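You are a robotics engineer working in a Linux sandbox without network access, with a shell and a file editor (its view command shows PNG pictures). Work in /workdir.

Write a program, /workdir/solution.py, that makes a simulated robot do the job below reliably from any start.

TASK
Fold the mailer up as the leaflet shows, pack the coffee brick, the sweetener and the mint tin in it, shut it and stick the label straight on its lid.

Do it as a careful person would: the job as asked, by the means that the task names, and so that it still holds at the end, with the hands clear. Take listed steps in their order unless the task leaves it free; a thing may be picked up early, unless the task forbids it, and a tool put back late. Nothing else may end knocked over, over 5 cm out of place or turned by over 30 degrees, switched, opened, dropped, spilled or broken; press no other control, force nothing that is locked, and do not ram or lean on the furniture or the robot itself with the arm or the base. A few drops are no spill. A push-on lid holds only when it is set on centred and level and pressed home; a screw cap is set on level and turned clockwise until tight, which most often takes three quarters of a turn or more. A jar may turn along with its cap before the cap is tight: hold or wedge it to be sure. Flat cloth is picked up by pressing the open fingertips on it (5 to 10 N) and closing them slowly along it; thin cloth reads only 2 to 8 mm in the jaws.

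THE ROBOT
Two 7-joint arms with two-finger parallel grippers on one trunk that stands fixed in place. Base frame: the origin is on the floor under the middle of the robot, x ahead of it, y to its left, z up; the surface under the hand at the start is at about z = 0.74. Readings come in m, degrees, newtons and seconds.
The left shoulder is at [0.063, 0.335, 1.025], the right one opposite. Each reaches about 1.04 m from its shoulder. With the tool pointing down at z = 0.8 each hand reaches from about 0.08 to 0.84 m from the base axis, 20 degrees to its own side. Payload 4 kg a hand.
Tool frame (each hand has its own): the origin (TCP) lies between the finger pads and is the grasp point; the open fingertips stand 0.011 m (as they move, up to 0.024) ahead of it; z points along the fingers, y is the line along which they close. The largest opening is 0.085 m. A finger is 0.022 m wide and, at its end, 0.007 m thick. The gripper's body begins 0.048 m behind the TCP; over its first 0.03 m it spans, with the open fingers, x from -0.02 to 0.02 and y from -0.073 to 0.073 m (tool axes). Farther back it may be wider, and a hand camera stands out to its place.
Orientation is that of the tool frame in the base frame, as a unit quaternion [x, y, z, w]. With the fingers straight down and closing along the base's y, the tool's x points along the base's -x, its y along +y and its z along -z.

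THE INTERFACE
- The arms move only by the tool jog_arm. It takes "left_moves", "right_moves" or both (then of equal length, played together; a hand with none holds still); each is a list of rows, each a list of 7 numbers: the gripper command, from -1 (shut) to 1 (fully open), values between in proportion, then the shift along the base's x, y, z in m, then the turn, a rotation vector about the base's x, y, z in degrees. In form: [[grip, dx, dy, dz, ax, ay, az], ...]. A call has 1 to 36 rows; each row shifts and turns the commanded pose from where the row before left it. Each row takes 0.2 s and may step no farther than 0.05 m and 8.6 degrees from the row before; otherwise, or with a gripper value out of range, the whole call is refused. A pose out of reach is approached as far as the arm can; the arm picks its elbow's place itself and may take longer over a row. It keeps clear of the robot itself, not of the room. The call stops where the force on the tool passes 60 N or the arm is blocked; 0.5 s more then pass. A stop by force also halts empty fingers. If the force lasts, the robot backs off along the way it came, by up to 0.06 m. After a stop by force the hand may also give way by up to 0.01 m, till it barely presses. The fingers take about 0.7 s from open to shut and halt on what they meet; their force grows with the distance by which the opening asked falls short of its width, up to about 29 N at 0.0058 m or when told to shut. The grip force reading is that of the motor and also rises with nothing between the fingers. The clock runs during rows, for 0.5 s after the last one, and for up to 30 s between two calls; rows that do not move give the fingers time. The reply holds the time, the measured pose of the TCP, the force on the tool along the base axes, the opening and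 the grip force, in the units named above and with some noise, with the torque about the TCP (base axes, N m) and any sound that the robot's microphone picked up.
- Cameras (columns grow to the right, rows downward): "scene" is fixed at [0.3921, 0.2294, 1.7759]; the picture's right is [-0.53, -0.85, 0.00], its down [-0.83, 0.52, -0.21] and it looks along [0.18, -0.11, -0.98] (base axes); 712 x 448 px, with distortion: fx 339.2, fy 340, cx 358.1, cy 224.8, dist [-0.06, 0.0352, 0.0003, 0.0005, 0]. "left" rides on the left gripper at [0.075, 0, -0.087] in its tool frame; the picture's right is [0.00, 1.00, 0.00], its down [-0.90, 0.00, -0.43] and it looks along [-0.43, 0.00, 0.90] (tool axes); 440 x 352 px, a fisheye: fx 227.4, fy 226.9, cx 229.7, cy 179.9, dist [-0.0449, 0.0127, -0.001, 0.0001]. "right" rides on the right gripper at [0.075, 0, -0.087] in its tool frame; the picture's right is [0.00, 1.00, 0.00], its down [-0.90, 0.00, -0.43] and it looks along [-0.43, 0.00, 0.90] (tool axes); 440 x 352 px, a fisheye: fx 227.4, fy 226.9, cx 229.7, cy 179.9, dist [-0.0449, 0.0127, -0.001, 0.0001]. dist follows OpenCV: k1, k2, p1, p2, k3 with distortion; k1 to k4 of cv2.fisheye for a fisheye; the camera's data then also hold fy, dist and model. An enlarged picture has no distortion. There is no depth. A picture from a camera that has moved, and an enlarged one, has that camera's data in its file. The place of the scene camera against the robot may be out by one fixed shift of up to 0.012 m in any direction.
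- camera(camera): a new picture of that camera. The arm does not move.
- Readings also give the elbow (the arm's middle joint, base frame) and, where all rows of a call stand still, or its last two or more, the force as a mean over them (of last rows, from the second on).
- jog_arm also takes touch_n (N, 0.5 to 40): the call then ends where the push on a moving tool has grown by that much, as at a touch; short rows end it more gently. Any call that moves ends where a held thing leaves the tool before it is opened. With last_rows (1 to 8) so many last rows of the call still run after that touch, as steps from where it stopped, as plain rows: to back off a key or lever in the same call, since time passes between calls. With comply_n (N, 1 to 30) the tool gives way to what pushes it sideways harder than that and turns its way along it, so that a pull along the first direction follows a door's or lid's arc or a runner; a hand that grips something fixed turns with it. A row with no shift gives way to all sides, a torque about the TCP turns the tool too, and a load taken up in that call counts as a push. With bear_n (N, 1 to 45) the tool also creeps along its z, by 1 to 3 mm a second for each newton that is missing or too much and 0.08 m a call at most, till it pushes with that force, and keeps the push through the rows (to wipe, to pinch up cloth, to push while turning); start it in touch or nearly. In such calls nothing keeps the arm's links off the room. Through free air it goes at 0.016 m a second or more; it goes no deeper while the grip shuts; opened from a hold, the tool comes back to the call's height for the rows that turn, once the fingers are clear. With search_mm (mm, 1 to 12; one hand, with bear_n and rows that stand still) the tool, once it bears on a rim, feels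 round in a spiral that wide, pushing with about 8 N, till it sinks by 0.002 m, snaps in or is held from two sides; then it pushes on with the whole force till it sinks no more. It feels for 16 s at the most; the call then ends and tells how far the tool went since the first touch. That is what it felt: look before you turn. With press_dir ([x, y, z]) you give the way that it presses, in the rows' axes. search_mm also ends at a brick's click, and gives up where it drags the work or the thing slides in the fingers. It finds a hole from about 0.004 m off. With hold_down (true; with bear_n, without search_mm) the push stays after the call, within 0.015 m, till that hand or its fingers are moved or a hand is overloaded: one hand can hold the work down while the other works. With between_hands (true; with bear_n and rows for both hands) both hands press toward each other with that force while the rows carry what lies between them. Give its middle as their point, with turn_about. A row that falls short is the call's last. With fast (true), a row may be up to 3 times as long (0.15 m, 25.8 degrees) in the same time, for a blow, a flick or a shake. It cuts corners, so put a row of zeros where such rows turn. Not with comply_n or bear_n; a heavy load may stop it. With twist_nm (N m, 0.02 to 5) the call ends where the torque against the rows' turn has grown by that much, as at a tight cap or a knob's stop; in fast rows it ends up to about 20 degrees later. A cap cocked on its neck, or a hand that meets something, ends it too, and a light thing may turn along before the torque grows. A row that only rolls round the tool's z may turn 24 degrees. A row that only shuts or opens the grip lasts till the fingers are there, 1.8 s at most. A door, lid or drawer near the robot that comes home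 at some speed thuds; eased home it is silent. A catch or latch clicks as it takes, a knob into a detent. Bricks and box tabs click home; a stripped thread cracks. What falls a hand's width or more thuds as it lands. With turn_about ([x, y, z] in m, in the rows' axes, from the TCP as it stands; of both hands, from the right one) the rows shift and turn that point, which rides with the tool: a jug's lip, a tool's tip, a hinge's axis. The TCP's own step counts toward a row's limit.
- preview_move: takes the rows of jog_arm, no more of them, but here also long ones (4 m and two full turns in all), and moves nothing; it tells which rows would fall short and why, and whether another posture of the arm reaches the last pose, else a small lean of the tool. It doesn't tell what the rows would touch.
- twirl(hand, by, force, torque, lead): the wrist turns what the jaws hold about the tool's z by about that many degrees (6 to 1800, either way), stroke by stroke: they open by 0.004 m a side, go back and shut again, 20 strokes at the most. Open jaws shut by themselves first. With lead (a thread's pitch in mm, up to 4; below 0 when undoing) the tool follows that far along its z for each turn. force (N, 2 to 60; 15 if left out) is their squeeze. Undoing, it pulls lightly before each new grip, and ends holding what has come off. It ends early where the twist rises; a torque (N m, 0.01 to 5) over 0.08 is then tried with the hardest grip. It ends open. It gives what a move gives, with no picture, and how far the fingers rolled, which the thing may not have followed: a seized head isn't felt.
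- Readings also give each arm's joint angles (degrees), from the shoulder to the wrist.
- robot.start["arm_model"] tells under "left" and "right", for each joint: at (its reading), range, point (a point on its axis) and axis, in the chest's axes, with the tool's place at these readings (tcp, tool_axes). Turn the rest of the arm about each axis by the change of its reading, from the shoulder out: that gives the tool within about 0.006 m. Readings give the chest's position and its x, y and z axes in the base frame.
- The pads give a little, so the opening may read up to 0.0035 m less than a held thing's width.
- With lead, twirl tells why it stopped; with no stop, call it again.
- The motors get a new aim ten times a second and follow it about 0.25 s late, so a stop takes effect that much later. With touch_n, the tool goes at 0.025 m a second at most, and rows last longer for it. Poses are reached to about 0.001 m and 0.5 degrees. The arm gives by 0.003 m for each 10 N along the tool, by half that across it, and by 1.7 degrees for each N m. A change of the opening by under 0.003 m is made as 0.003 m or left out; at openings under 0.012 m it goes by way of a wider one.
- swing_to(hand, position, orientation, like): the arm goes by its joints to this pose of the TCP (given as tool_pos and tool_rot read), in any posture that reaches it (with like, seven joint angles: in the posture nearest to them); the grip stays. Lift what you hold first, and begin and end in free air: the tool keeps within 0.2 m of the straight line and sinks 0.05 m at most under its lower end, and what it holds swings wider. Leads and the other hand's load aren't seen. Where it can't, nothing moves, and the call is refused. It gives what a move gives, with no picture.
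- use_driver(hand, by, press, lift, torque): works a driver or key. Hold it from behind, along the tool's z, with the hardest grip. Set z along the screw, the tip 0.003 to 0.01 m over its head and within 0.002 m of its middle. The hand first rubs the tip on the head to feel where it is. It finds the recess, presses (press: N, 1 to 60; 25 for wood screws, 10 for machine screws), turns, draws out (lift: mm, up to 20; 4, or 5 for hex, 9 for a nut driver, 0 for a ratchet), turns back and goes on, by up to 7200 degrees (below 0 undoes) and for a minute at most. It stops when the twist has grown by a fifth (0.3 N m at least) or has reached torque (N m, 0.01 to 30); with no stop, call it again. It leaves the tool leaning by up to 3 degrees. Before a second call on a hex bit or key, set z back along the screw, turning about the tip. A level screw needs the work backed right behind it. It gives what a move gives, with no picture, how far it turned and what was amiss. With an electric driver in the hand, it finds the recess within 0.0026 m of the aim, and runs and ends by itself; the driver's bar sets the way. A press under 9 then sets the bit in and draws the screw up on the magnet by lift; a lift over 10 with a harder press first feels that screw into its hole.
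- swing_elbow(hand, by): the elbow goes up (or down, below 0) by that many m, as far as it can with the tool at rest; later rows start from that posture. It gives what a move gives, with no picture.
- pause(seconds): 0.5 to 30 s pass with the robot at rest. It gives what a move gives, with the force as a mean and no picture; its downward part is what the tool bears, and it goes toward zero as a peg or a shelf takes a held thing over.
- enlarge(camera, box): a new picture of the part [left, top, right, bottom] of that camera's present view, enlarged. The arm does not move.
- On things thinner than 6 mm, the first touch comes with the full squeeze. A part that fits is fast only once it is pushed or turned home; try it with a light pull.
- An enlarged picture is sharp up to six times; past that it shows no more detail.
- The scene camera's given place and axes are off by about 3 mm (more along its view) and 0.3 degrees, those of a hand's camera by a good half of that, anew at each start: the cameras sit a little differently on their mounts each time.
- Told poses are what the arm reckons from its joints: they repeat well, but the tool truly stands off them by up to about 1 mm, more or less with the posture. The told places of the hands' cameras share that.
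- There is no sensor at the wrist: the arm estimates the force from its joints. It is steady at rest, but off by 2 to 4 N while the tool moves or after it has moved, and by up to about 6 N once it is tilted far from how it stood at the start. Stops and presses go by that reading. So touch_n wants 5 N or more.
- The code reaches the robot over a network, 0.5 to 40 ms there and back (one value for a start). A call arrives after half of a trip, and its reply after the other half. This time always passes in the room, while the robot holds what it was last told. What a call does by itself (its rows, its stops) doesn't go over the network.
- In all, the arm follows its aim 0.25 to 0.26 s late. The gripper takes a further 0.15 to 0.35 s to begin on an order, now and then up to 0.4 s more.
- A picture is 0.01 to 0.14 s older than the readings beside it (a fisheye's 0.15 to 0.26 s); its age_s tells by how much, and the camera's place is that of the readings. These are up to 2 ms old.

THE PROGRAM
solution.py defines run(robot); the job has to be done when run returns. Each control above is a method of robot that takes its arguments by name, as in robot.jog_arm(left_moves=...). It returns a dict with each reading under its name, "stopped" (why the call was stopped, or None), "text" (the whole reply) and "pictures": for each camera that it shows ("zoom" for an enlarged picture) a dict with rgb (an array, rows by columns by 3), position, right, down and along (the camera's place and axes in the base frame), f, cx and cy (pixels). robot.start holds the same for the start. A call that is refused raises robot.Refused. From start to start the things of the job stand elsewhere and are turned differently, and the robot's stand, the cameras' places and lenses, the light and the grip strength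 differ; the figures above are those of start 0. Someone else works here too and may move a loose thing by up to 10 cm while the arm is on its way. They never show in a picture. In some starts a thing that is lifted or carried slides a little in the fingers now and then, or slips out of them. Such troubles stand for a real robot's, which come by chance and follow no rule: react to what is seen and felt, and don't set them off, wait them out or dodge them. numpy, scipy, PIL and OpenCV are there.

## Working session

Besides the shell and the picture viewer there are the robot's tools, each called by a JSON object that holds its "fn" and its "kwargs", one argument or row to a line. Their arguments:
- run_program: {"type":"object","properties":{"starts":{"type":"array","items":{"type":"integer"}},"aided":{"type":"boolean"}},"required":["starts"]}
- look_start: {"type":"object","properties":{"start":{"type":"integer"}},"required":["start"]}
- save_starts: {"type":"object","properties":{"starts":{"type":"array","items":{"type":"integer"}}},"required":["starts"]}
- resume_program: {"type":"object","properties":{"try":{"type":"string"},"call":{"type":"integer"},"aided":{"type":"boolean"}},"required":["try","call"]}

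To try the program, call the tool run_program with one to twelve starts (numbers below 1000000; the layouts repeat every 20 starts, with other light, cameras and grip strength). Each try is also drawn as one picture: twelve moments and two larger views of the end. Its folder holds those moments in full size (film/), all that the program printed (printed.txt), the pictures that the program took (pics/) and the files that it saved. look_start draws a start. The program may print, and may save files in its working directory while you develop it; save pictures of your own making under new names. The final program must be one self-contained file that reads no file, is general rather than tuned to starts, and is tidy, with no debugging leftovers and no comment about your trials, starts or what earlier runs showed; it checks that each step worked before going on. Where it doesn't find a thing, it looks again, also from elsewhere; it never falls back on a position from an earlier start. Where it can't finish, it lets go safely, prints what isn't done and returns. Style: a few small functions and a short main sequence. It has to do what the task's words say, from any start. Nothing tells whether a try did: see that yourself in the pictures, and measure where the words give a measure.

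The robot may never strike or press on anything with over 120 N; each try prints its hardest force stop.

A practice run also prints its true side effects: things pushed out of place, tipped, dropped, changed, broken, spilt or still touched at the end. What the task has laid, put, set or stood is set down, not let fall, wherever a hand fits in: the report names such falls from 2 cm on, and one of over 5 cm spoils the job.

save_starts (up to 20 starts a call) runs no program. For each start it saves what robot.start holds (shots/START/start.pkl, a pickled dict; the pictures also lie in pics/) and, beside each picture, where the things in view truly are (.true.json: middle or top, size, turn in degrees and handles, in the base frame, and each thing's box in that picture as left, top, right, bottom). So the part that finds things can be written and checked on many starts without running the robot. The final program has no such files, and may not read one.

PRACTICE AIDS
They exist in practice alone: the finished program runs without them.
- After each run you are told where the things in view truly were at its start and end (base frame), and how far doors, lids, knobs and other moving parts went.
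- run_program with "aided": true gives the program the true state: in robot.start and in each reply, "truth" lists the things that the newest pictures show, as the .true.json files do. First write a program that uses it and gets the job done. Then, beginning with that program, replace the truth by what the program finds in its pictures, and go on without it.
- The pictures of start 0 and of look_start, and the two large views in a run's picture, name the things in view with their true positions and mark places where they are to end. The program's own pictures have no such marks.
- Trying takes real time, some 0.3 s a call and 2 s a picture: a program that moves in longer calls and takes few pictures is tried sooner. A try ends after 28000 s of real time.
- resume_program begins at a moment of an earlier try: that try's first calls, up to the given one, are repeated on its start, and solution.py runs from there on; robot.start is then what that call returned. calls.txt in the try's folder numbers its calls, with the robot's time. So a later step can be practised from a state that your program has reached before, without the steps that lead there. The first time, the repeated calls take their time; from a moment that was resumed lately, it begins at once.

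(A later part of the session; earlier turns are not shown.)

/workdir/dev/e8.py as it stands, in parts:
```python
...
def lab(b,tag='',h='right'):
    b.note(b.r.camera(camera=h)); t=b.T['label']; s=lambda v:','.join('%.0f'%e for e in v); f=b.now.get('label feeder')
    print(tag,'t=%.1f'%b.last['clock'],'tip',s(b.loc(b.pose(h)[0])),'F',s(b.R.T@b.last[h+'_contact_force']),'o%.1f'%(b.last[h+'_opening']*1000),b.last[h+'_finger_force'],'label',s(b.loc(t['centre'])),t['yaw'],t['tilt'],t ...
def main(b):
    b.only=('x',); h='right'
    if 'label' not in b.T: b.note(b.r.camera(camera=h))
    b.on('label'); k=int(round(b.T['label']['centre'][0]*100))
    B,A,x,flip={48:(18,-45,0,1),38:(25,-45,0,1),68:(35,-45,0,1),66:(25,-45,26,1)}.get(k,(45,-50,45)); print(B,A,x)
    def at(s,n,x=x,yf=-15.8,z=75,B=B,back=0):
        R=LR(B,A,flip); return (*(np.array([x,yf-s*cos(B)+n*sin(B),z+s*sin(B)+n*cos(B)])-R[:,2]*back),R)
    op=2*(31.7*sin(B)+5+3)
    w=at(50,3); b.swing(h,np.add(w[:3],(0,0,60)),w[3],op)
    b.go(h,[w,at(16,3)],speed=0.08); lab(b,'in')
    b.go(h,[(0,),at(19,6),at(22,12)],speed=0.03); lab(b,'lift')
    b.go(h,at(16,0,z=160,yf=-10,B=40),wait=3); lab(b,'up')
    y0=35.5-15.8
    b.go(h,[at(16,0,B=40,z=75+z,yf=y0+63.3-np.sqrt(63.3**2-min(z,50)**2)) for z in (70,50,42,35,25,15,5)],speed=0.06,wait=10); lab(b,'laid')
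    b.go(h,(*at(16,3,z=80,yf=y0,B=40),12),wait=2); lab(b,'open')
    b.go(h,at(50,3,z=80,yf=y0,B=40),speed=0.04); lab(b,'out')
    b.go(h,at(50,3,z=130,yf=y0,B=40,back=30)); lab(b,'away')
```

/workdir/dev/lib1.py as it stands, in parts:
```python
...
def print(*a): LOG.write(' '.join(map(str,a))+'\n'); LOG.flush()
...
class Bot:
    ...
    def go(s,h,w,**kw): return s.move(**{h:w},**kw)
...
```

{"fn": "run_program", "kwargs": {
  "starts": [3,11,6,14],
  "aided": true
}}

```text
start 3: the program ran to its end; ended at 24 s after 10 calls; force stops 1, the hardest at 64 N; side effects: parcel label is still touched; picture: runs/080_start3/film.png
truly, at the start (base frame, m): mailer middle [0.381, 0.104, 0.741], turned -130.0 degrees; coffee brick middle [0.311, 0.345, 0.751], turned 108.0 degrees; mailer inside top [0.384, 0.102, 0.743], turned -130.0 degrees; sweetener middle [0.412, 0.373, 0.75], turned -45.0 degrees; mint tin middle [0.686, 0.294, 0.75], turned -86.0 degrees; label middle [0.481, -0.273, 0.815], turned -75.0 degrees; mailer right back ear middle [0.374, -0.059, 0.741], turned to 0.0 degrees (shut 90.0, open 0.0); mailer right outer wall middle [0.292, -0.001, 0.741], turned to 0.0 degrees (shut 90.0, open 0.0); mailer left inner wall middle [0.518, 0.268, 0.741], turned to 0.0 degrees (shut 90.0, open 0.0); mailer right wall top middle [0.268, -0.03, 0.741], turned to 0.0 degrees (shut 90.0, open 0.0); mailer back wall middle [0.458, 0.039, 0.741], turned to -0.0 degrees (shut 90.0, open 0.0); mailer right lid wing middle [0.459, -0.116, 0.741], turned to 0.0 degrees (shut 90.0, open 0.0); mailer left wall top middle [0.494, 0.239, 0.741], turned to 0.0 degrees (shut 90.0, open 0.0); mailer right inner wall middle [0.244, -0.059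, 0.741], turned to 0.0 degrees (shut 90.0, open 0.0); mailer left front ear middle [0.388, 0.268, 0.741], turned to -0.0 degrees (shut 90.0, open 0.0); mailer lid middle [0.534, -0.025, 0.741], turned to -0.0 degrees (shut 90.0, open 0.0)
truly, at the end (base frame, m): mailer middle [0.381, 0.104, 0.741], turned -130.0 degrees; coffee brick middle [0.311, 0.345, 0.751], turned 108.0 degrees; mailer inside top [0.384, 0.102, 0.743], turned -130.0 degrees; sweetener middle [0.412, 0.373, 0.75], turned -45.0 degrees; mint tin middle [0.686, 0.294, 0.75], turned -86.0 degrees; label middle [0.511, -0.268, 0.856], turned -74.0 degrees; label feeder middle [0.518, -0.266, 0.805], turned -74.0 degrees; green coffee capsule middle [0.43, -0.42, 0.762], turned -23.0 degrees; purple coffee capsule middle [0.345, -0.42, 0.762], turned -90.0 degrees; pod tier middle [0.56, -0.45, 0.755], turned -90.0 degrees; mailer right lid wing middle [0.459, -0.116, 0.741], turned to 0.0 degrees (shut 90.0, open 0.0); green coffee capsule middle [0.345, -0.505, 0.762], turned 71.0 degrees; mailer tuck flap middle [0.608, -0.086, 0.741], turned to -0.0 degrees (shut 90.0, open 0.0); mailer right back ear middle [0.374, -0.059, 0.741], turned to 0.0 degrees (shut 90.0, open 0.0); mailer lid middle [0.534, -0.025, 0.741], turned to -0.0 degrees (shut 90.0, open 0.0); mailer left inner wall middle [0.518, 0.268, 0.741], turned to 0.0 degrees (shut 90.0, open 0.0)
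truly, parts that move: mailer right back ear turns from 90 (shut) to 0 (open) degrees: 0 at the start, 0 to 0 on the way, 0 at the end; mailer right outer wall turns from 90 (shut) to 0 (open) degrees: 0 at the start, 0 to 0 on the way, 0 at the end; mailer left inner wall turns from 90 (shut) to 0 (open) degrees: 0 at the start, 0 to 0 on the way, 0 at the end; mailer right wall top turns from 90 (shut) to 0 (open) degrees: 0 at the start, 0 to 0 on the way, 0 at the end; mailer back wall turns from 90 (shut) to 0 (open) degrees: -0 at the start, -0 to -0 on the way, -0 at the end; mailer right lid wing turns from 90 (shut) to 0 (open) degrees: 0 at the start, 0 to 0 on the way, 0 at the end; mailer left wall top turns from 90 (shut) to 0 (open) degrees: 0 at the start, 0 to 0 on the way, 0 at the end; mailer right inner wall turns from 90 (shut) to 0 (open) degrees: 0 at the start, 0 to 0 on the way, 0 at the end

start 11: the program ran to its end; ended at 24 s after 10 calls; force stops 1, the hardest at 68 N; side effects: parcel label is still touched; picture: runs/080_start11/film.png
truly, at the start (base frame, m): mailer middle [0.423, -0.017, 0.741], turned -101.0 degrees; coffee brick middle [0.761, 0.093, 0.751], turned 120.0 degrees; mailer inside top [0.427, -0.018, 0.743], turned -101.0 degrees; sweetener middle [0.578, 0.277, 0.75], turned 146.0 degrees; mint tin middle [0.627, 0.154, 0.75], turned -29.0 degrees; label middle [0.38, -0.428, 0.815], turned -95.0 degrees; mailer left inner wall middle [0.465, 0.192, 0.741], turned to 0.0 degrees (shut 90.0, open 0.0); mailer left wall top middle [0.458, 0.156, 0.741], turned to 0.0 degrees (shut 90.0, open 0.0); mailer left outer wall middle [0.45, 0.119, 0.741], turned to 0.0 degrees (shut 90.0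, open 0.0); mailer left back ear middle [0.547, 0.091, 0.741], turned to 0.0 degrees (shut 90.0, open 0.0); mailer left front ear middle [0.351, 0.13, 0.741], turned to -0.0 degrees (shut 90.0, open 0.0); mailer left lid wing middle [0.644, 0.06, 0.741], turned to 0.0 degrees (shut 90.0, open 0.0); mailer right outer wall middle [0.397, -0.152, 0.741], turned to 0.0 degrees (shut 90.0, open 0.0); mailer right back ear middle [0.496, -0.164, 0.741], turned to 0.0 degrees (shut 90.0, open 0.0); mailer right wall top middle [0.389, -0.189, 0.741], turned to 0.0 degrees (shut 90.0, open 0.0); mailer right inner wall middle [0.382, -0.226, 0.741], turned to 0.0 degrees (shut 90.0, open 0.0)
truly, at the end (base frame, m): mailer middle [0.423, -0.017, 0.741], turned -101.0 degrees; coffee brick middle [0.761, 0.093, 0.751], turned 120.0 degrees; mailer inside top [0.427, -0.018, 0.743], turned -101.0 degrees; sweetener middle [0.578, 0.277, 0.75], turned 146.0 degrees; mint tin middle [0.627, 0.154, 0.75], turned -29.0 degrees; label middle [0.409, -0.435, 0.855], turned -95.0 degrees; label feeder middle [0.417, -0.435, 0.804], turned -95.0 degrees; purple coffee capsule middle [0.395, -0.57, 0.762], turned -90.0 degrees; green coffee capsule middle [0.48, -0.57, 0.762], turned -23.0 degrees; green coffee capsule middle [0.395, -0.655, 0.762], turned 71.0 degrees; mailer right inner wall middle [0.382, -0.226, 0.741], turned to 0.0 degrees (shut 90.0, open 0.0); purple coffee capsule middle [0.48, -0.655, 0.762], turned 4.0 degrees; mailer left inner wall middle [0.465, 0.192, 0.741], turned to 0.0 degrees (shut 90.0, open 0.0); mailer left wall top middle [0.458, 0.156, 0.741], turned to 0.0 degrees (shut 90.0, open 0.0); mailer right wall top middle [0.389, -0.189, 0.741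], turned to 0.0 degrees (shut 90.0, open 0.0); mailer left outer wall middle [0.45, 0.119, 0.741], turned to 0.0 degrees (shut 90.0, open 0.0)
truly, parts that move: mailer left inner wall turns from 90 (shut) to 0 (open) degrees: 0 at the start, 0 to 0 on the way, 0 at the end; mailer left wall top turns from 90 (shut) to 0 (open) degrees: 0 at the start, 0 to 0 on the way, 0 at the end; mailer left outer wall turns from 90 (shut) to 0 (open) degrees: 0 at the start, 0 to 0 on the way, 0 at the end; mailer left back ear turns from 90 (shut) to 0 (open) degrees: 0 at the start, 0 to 0 on the way, 0 at the end; mailer left front ear turns from 90 (shut) to 0 (open) degrees: -0 at the start, -0 to -0 on the way, -0 at the end; mailer left lid wing turns from 90 (shut) to 0 (open) degrees: 0 at the start, 0 to 0 on the way, 0 at the end; mailer right outer wall turns from 90 (shut) to 0 (open) degrees: 0 at the start, 0 to 0 on the way, 0 at the end; mailer right back ear turns from 90 (shut) to 0 (open) degrees: 0 at the start, 0 to 0 on the way, 0 at the end

start 6: the program ran to its end; ended at 20 s after 10 calls; force stops 0; side effects: parcel label feed tipped; parcel label is still touched; picture: runs/080_start6/film.png
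truly, at the start (base frame, m): mailer middle [0.575, 0.086, 0.741], turned -95.0 degrees; coffee brick middle [0.444, 0.364, 0.751], turned -23.0 degrees; mailer inside top [0.579, 0.086, 0.743], turned -95.0 degrees; sweetener middle [0.741, 0.302, 0.75], turned -155.0 degrees; mint tin middle [0.841, 0.356, 0.75], turned -6.0 degrees; label middle [0.677, -0.259, 0.815], turned -128.0 degrees; mailer right front ear middle [0.465, -0.035, 0.741], turned to -0.0 degrees (shut 90.0, open 0.0); mailer right wall top middle [0.56, -0.089, 0.741], turned to 0.0 degrees (shut 90.0, open 0.0); mailer right outer wall middle [0.563, -0.051, 0.741], turned to 0.0 degrees (shut 90.0, open 0.0); mailer right inner wall middle [0.557, -0.126, 0.741], turned to 0.0 degrees (shut 90.0, open 0.0); mailer left front ear middle [0.487, 0.224, 0.741], turned to -0.0 degrees (shut 90.0, open 0.0); mailer left inner wall middle [0.593, 0.299, 0.741], turned to 0.0 degrees (shut 90.0, open 0.0); mailer left wall top middle [0.59, 0.262, 0.741], turned to 0.0 degrees (shut 90.0, open 0.0); mailer front wall middle [0.475, 0.095, 0.741], turned to 0.0 degrees (shut 90.0, open 0.0); mailer left outer wall middle [0.587, 0.224, 0.741], turned to 0.0 degrees (shut 90.0, open 0.0); mailer right back ear middle [0.663, -0.051, 0.741], turned to 0.0 degrees (shut 90.0, open 0.0)
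truly, at the end (base frame, m): mailer middle [0.575, 0.086, 0.741], turned -95.0 degrees; coffee brick middle [0.444, 0.364, 0.751], turned -23.0 degrees; mailer inside top [0.579, 0.086, 0.743], turned -95.0 degrees; sweetener middle [0.741, 0.302, 0.75], turned -155.0 degrees; mint tin middle [0.841, 0.356, 0.75], turned -6.0 degrees; label middle [0.731, -0.294, 0.885], turned -128.0 degrees; label feeder middle [0.726, -0.294, 0.803], turned -125.0 degrees; green coffee capsule middle [0.58, -0.42, 0.762], turned -23.0 degrees; pod tier middle [0.71, -0.45, 0.755], turned -90.0 degrees; mailer right inner wall middle [0.557, -0.126, 0.741], turned to 0.0 degrees (shut 90.0, open 0.0); purple coffee capsule middle [0.495, -0.42, 0.762], turned -90.0 degrees; mailer right wall top middle [0.56, -0.089, 0.741], turned to 0.0 degrees (shut 90.0, open 0.0); mailer right back ear middle [0.663, -0.051, 0.741], turned to 0.0 degrees (shut 90.0, open 0.0); purple coffee capsule middle [0.58, -0.505, 0.762], turned 4.0 degrees; mailer right lid wing middle [0.766, -0.048, 0.741], turned to 0.0 degrees (shut 90.0, open 0.0); mailer right outer wall middle [0.563, -0.051, 0.741], turned to 0.0 degrees (shut 90.0, open 0.0)
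truly, parts that move: mailer right front ear turns from 90 (shut) to 0 (open) degrees: -0 at the start, -0 to -0 on the way, -0 at the end; mailer right wall top turns from 90 (shut) to 0 (open) degrees: 0 at the start, 0 to 0 on the way, 0 at the end; mailer right outer wall turns from 90 (shut) to 0 (open) degrees: 0 at the start, 0 to 0 on the way, 0 at the end; mailer right inner wall turns from 90 (shut) to 0 (open) degrees: 0 at the start, 0 to 0 on the way, 0 at the end; mailer left front ear turns from 90 (shut) to 0 (open) degrees: -0 at the start, -0 to -0 on the way, -0 at the end; mailer left inner wall turns from 90 (shut) to 0 (open) degrees: 0 at the start, 0 to 0 on the way, 0 at the end; mailer left wall top turns from 90 (shut) to 0 (open) degrees: 0 at the start, 0 to 0 on the way, 0 at the end; mailer front wall turns from 90 (shut) to 0 (open) degrees: 0 at the start, 0 to 0 on the way, 0 at the end

start 14: the program ran to its end; ended at 32 s after 16 calls; force stops 0; side effects: parcel label is still touched; parcel label does not stay where it was left; picture: runs/080_start14/film.png
truly, at the start (base frame, m): mailer middle [0.535, -0.013, 0.741], turned -98.0 degrees; coffee brick middle [0.692, 0.211, 0.751], turned 171.0 degrees; mailer inside top [0.538, -0.013, 0.743], turned -98.0 degrees; sweetener middle [0.598, 0.309, 0.75], turned -71.0 degrees; mint tin middle [0.791, 0.166, 0.75], turned -62.0 degrees; label middle [0.656, -0.392, 0.815], turned -70.0 degrees; mailer right front ear middle [0.418, -0.128, 0.741], turned to -0.0 degrees (shut 90.0, open 0.0); mailer right outer wall middle [0.516, -0.15, 0.741], turned to 0.0 degrees (shut 90.0, open 0.0); mailer right wall top middle [0.511, -0.187, 0.741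], turned to 0.0 degrees (shut 90.0, open 0.0); mailer front wall middle [0.435, 0.001, 0.741], turned to 0.0 degrees (shut 90.0, open 0.0); mailer right inner wall middle [0.506, -0.224, 0.741], turned to 0.0 degrees (shut 90.0, open 0.0); mailer left front ear middle [0.453, 0.129, 0.741], turned to -0.0 degrees (shut 90.0, open 0.0); mailer right back ear middle [0.616, -0.155, 0.741], turned to 0.0 degrees (shut 90.0, open 0.0); mailer left inner wall middle [0.563, 0.198, 0.741], turned to 0.0 degrees (shut 90.0, open 0.0); mailer left wall top middle [0.558, 0.162, 0.741], turned to 0.0 degrees (shut 90.0, open 0.0); mailer left outer wall middle [0.553, 0.124, 0.741], turned to 0.0 degrees (shut 90.0, open 0.0)
truly, at the end (base frame, m): mailer middle [0.535, -0.013, 0.741], turned -98.0 degrees; coffee brick middle [0.692, 0.211, 0.751], turned 171.0 degrees; mailer inside top [0.538, -0.013, 0.743], turned -98.0 degrees; sweetener middle [0.598, 0.309, 0.75], turned -71.0 degrees; mint tin middle [0.791, 0.166, 0.75], turned -62.0 degrees; label middle [0.637, -0.428, 0.879], turned -55.0 degrees; green coffee capsule middle [0.58, -0.52, 0.762], turned -23.0 degrees; label feeder middle [0.689, -0.381, 0.777], turned -70.0 degrees; pod tier middle [0.71, -0.55, 0.755], turned -90.0 degrees; purple coffee capsule middle [0.58, -0.605, 0.762], turned 4.0 degrees; purple coffee capsule middle [0.495, -0.52, 0.762], turned -90.0 degrees; green coffee capsule middle [0.495, -0.605, 0.762], turned 71.0 degrees; spacer sleeve middle [0.505, -0.69, 0.756], turned -90.0 degrees; pod tower base middle [0.645, -0.725, 0.799], turned -90.0 degrees; mailer right inner wall middle [0.506, -0.224, 0.741], turned to 0.0 degrees (shut 90.0, open 0.0); mailer left front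 ear middle [0.453, 0.129, 0.741], turned to -0.0 degrees (shut 90.0, open 0.0)
truly, parts that move: mailer right front ear turns from 90 (shut) to 0 (open) degrees: -0 at the start, -0 to -0 on the way, -0 at the end; mailer right outer wall turns from 90 (shut) to 0 (open) degrees: 0 at the start, 0 to 0 on the way, 0 at the end; mailer right wall top turns from 90 (shut) to 0 (open) degrees: 0 at the start, 0 to 0 on the way, 0 at the end; mailer front wall turns from 90 (shut) to 0 (open) degrees: 0 at the start, 0 to 0 on the way, 0 at the end; mailer right inner wall turns from 90 (shut) to 0 (open) degrees: 0 at the start, 0 to 0 on the way, 0 at the end; mailer left front ear turns from 90 (shut) to 0 (open) degrees: -0 at the start, -0 to -0 on the way, -0 at the end; mailer right back ear turns from 90 (shut) to 0 (open) degrees: 0 at the start, 0 to 0 on the way, 0 at the end; mailer left inner wall turns from 90 (shut) to 0 (open) degrees: 0 at the start, 0 to 0 on the way, 0 at the end
```

```bash
cd /workdir; for s in 3 11 6 14; do echo == $s; cut -c1-200 runs/080_start$s/log.txt; done
```

```text
== 3
18 -45 0
   swing right [-74.1, 59.6, -32.8, 129.2, -58.3, 50.9, -114.1]
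in t=16.5 tip -0,-30,83 F -4,0,-2 o35.7 0.0 label 0,0,75 -75.0 0 [0.814, 0.816] 0,36,37
lift t=18.5 tip 1,-31,86 F -4,4,-16 o0.7 24.7 label 2,-0,85 -75.0 3 [0.817, 0.832] 2,33,41
up t=20.4 tip 14,-22,153 F -4,-1,-25 o1.0 24.8 label 16,-0,129 -75.0 47 [0.832, 0.906] 18,-4,78
   STOP stopped in row 14 (right hand): the force on the tool passed its limit at 64 N (the readin
HALT #9 t=24 | l -628,185,300 e -0,-0,0 F 0,1,2 o85.1 | r 2,5,135 e 0,0,0 F -4,-2,-10 o0.7 || [-390.    1.] -130.0 0 
== 11
25 -45 0
   swing right [-101.1, 49.6, -21.7, 132.0, -45.4, 60.6, -120.8]
in t=17.3 tip -0,-29,84 F 2,-2,1 o43.3 0.0 label 0,0,75 -95.0 0 [0.814, 0.816] -0,35,37
lift t=19.3 tip 0,-29,89 F -0,5,-13 o0.4 28.7 label 1,2,87 -95.0 3 [0.818, 0.836] 1,34,41
up t=21.0 tip 17,-22,147 F 1,-0,-20 o0.8 28.7 label 19,-0,124 -96.0 47 [0.826, 0.902] 22,-3,73
   STOP stopped in row 12 (right hand): the force on the tool passed its limit at 68 N (the readin
HALT #9 t=24 | l -615,80,263 e 0,-0,0 F 0,0,0 o85.1 | r 4,3,133 e 0,0,0 F 2,-2,-6 o0.4 || [-413.2    7. ] -101.0 0 
== 6
35 -45 0
   swing right [-9.2, 41.1, -22.6, 137.7, -2.0, -62.2, 79.7]
in t=11.0 tip 0,-27,86 F 0,-3,-3 o52.1 0.0 label 0,0,75 -128.0 0 [0.814, 0.816] -0,36,37
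lift t=13.1 tip 0,-25,93 F 0,1,-15 o0.4 35.7 label -2,7,90 -128.0 4 [0.818, 0.842] -1,39,41
up t=14.8 tip 6,-36,148 F 0,-3,-22 o0.8 35.6 label 6,-12,123 -126.0 48 [0.826, 0.901] 8,-17,72
   STOP stopped in row 22 (right hand): the arm was blocked; the commanded pose is now the measure
HALT #9 t=20 | l -339,-525,307 e 0,-0,0 F -2,-0,0 o85.1 | r -3,32,151 e 0,0,0 F 0,-2,-3 o0.4 || [-209.1 -292.8] -95.0 0 
== 14
25 -45 26
   swing right [-57.6, 65.7, -29.4, 74.0, -42.2, 76.6, -159.5]
in t=19.1 tip 26,-28,84 F -2,0,-2 o42.8 0.0 label 0,0,75 -70.0 0 [0.814, 0.816] 0,35,37
lift t=21.3 tip 26,-31,95 F -1,2,-2 o0.4 36.2 label -0,-1,89 -70.0 13 [0.815, 0.843] 1,35,37
up t=23.3 tip 26,-22,171 F -2,1,-1 o0.4 35.5 label 2,-5,145 -65.0 53 [0.845, 0.926] 1,35,37
laid t=28.2 tip 26,8,90 F -2,1,-1 o0.4 35.9 label -2,37,88 -71.0 8 [0.815, 0.842] 1,35,37
open t=29.4 tip 26,10,92 F -2,0,-2 o12.1 0.0 label -1,34,87 -71.0 6 [0.815, 0.839] 1,35,37
out t=31.0 tip 26,-16,115 F -1,1,-2 o12.1 0.1 label -1,7,98 -71.0 25 [0.815, 0.861] 1,35,37
away t=32.1 tip 48,-33,179 F -1,1,-1 o12.1 0.3 label 27,-30,139 -55.0 69 [0.824, 0.933] 1,35,37
```

```bash
cd /workdir; python3 - <<'E'
s=open('dev/e8.py').read()
i=s.index('    B,A,x,flip='); j=s.index('\n',i)
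s=s[:i]+"    B,A,x,flip={48:(25,-45,27,1),38:(18,-45,27,1),68:(35,-45,27,1),47:(30,-45,30,1),65:(25,-45,23,1),72:(30,-35,27,1),52:(30,-45,27,1),45:(25,-45,30,1)}[k]; print(B,A,x)"+s[j:]
s=s[:s.index("    b.go(h,at(16,0,z=160")]+'''    if b.last[h+'_contact_force'][2]>-8: b.go(h,at(16,0,z=160,yf=-10,B=40),wait=3); lab(b,'up'); return
    b.go(h,at(16,3))
    for B2 in (45,60,75):
        b.go(h,[at(16,0,z=78,B=B2),at(16,0,z=85,B=B2)],speed=0.04,wait=5); lab(b,'B%d'%B2)
'''
open('dev/e8b.py','w').write(s)
E
cat dev/lib1.py dev/s1.py dev/e8b.py > solution.py
```

```text
(no output)
```

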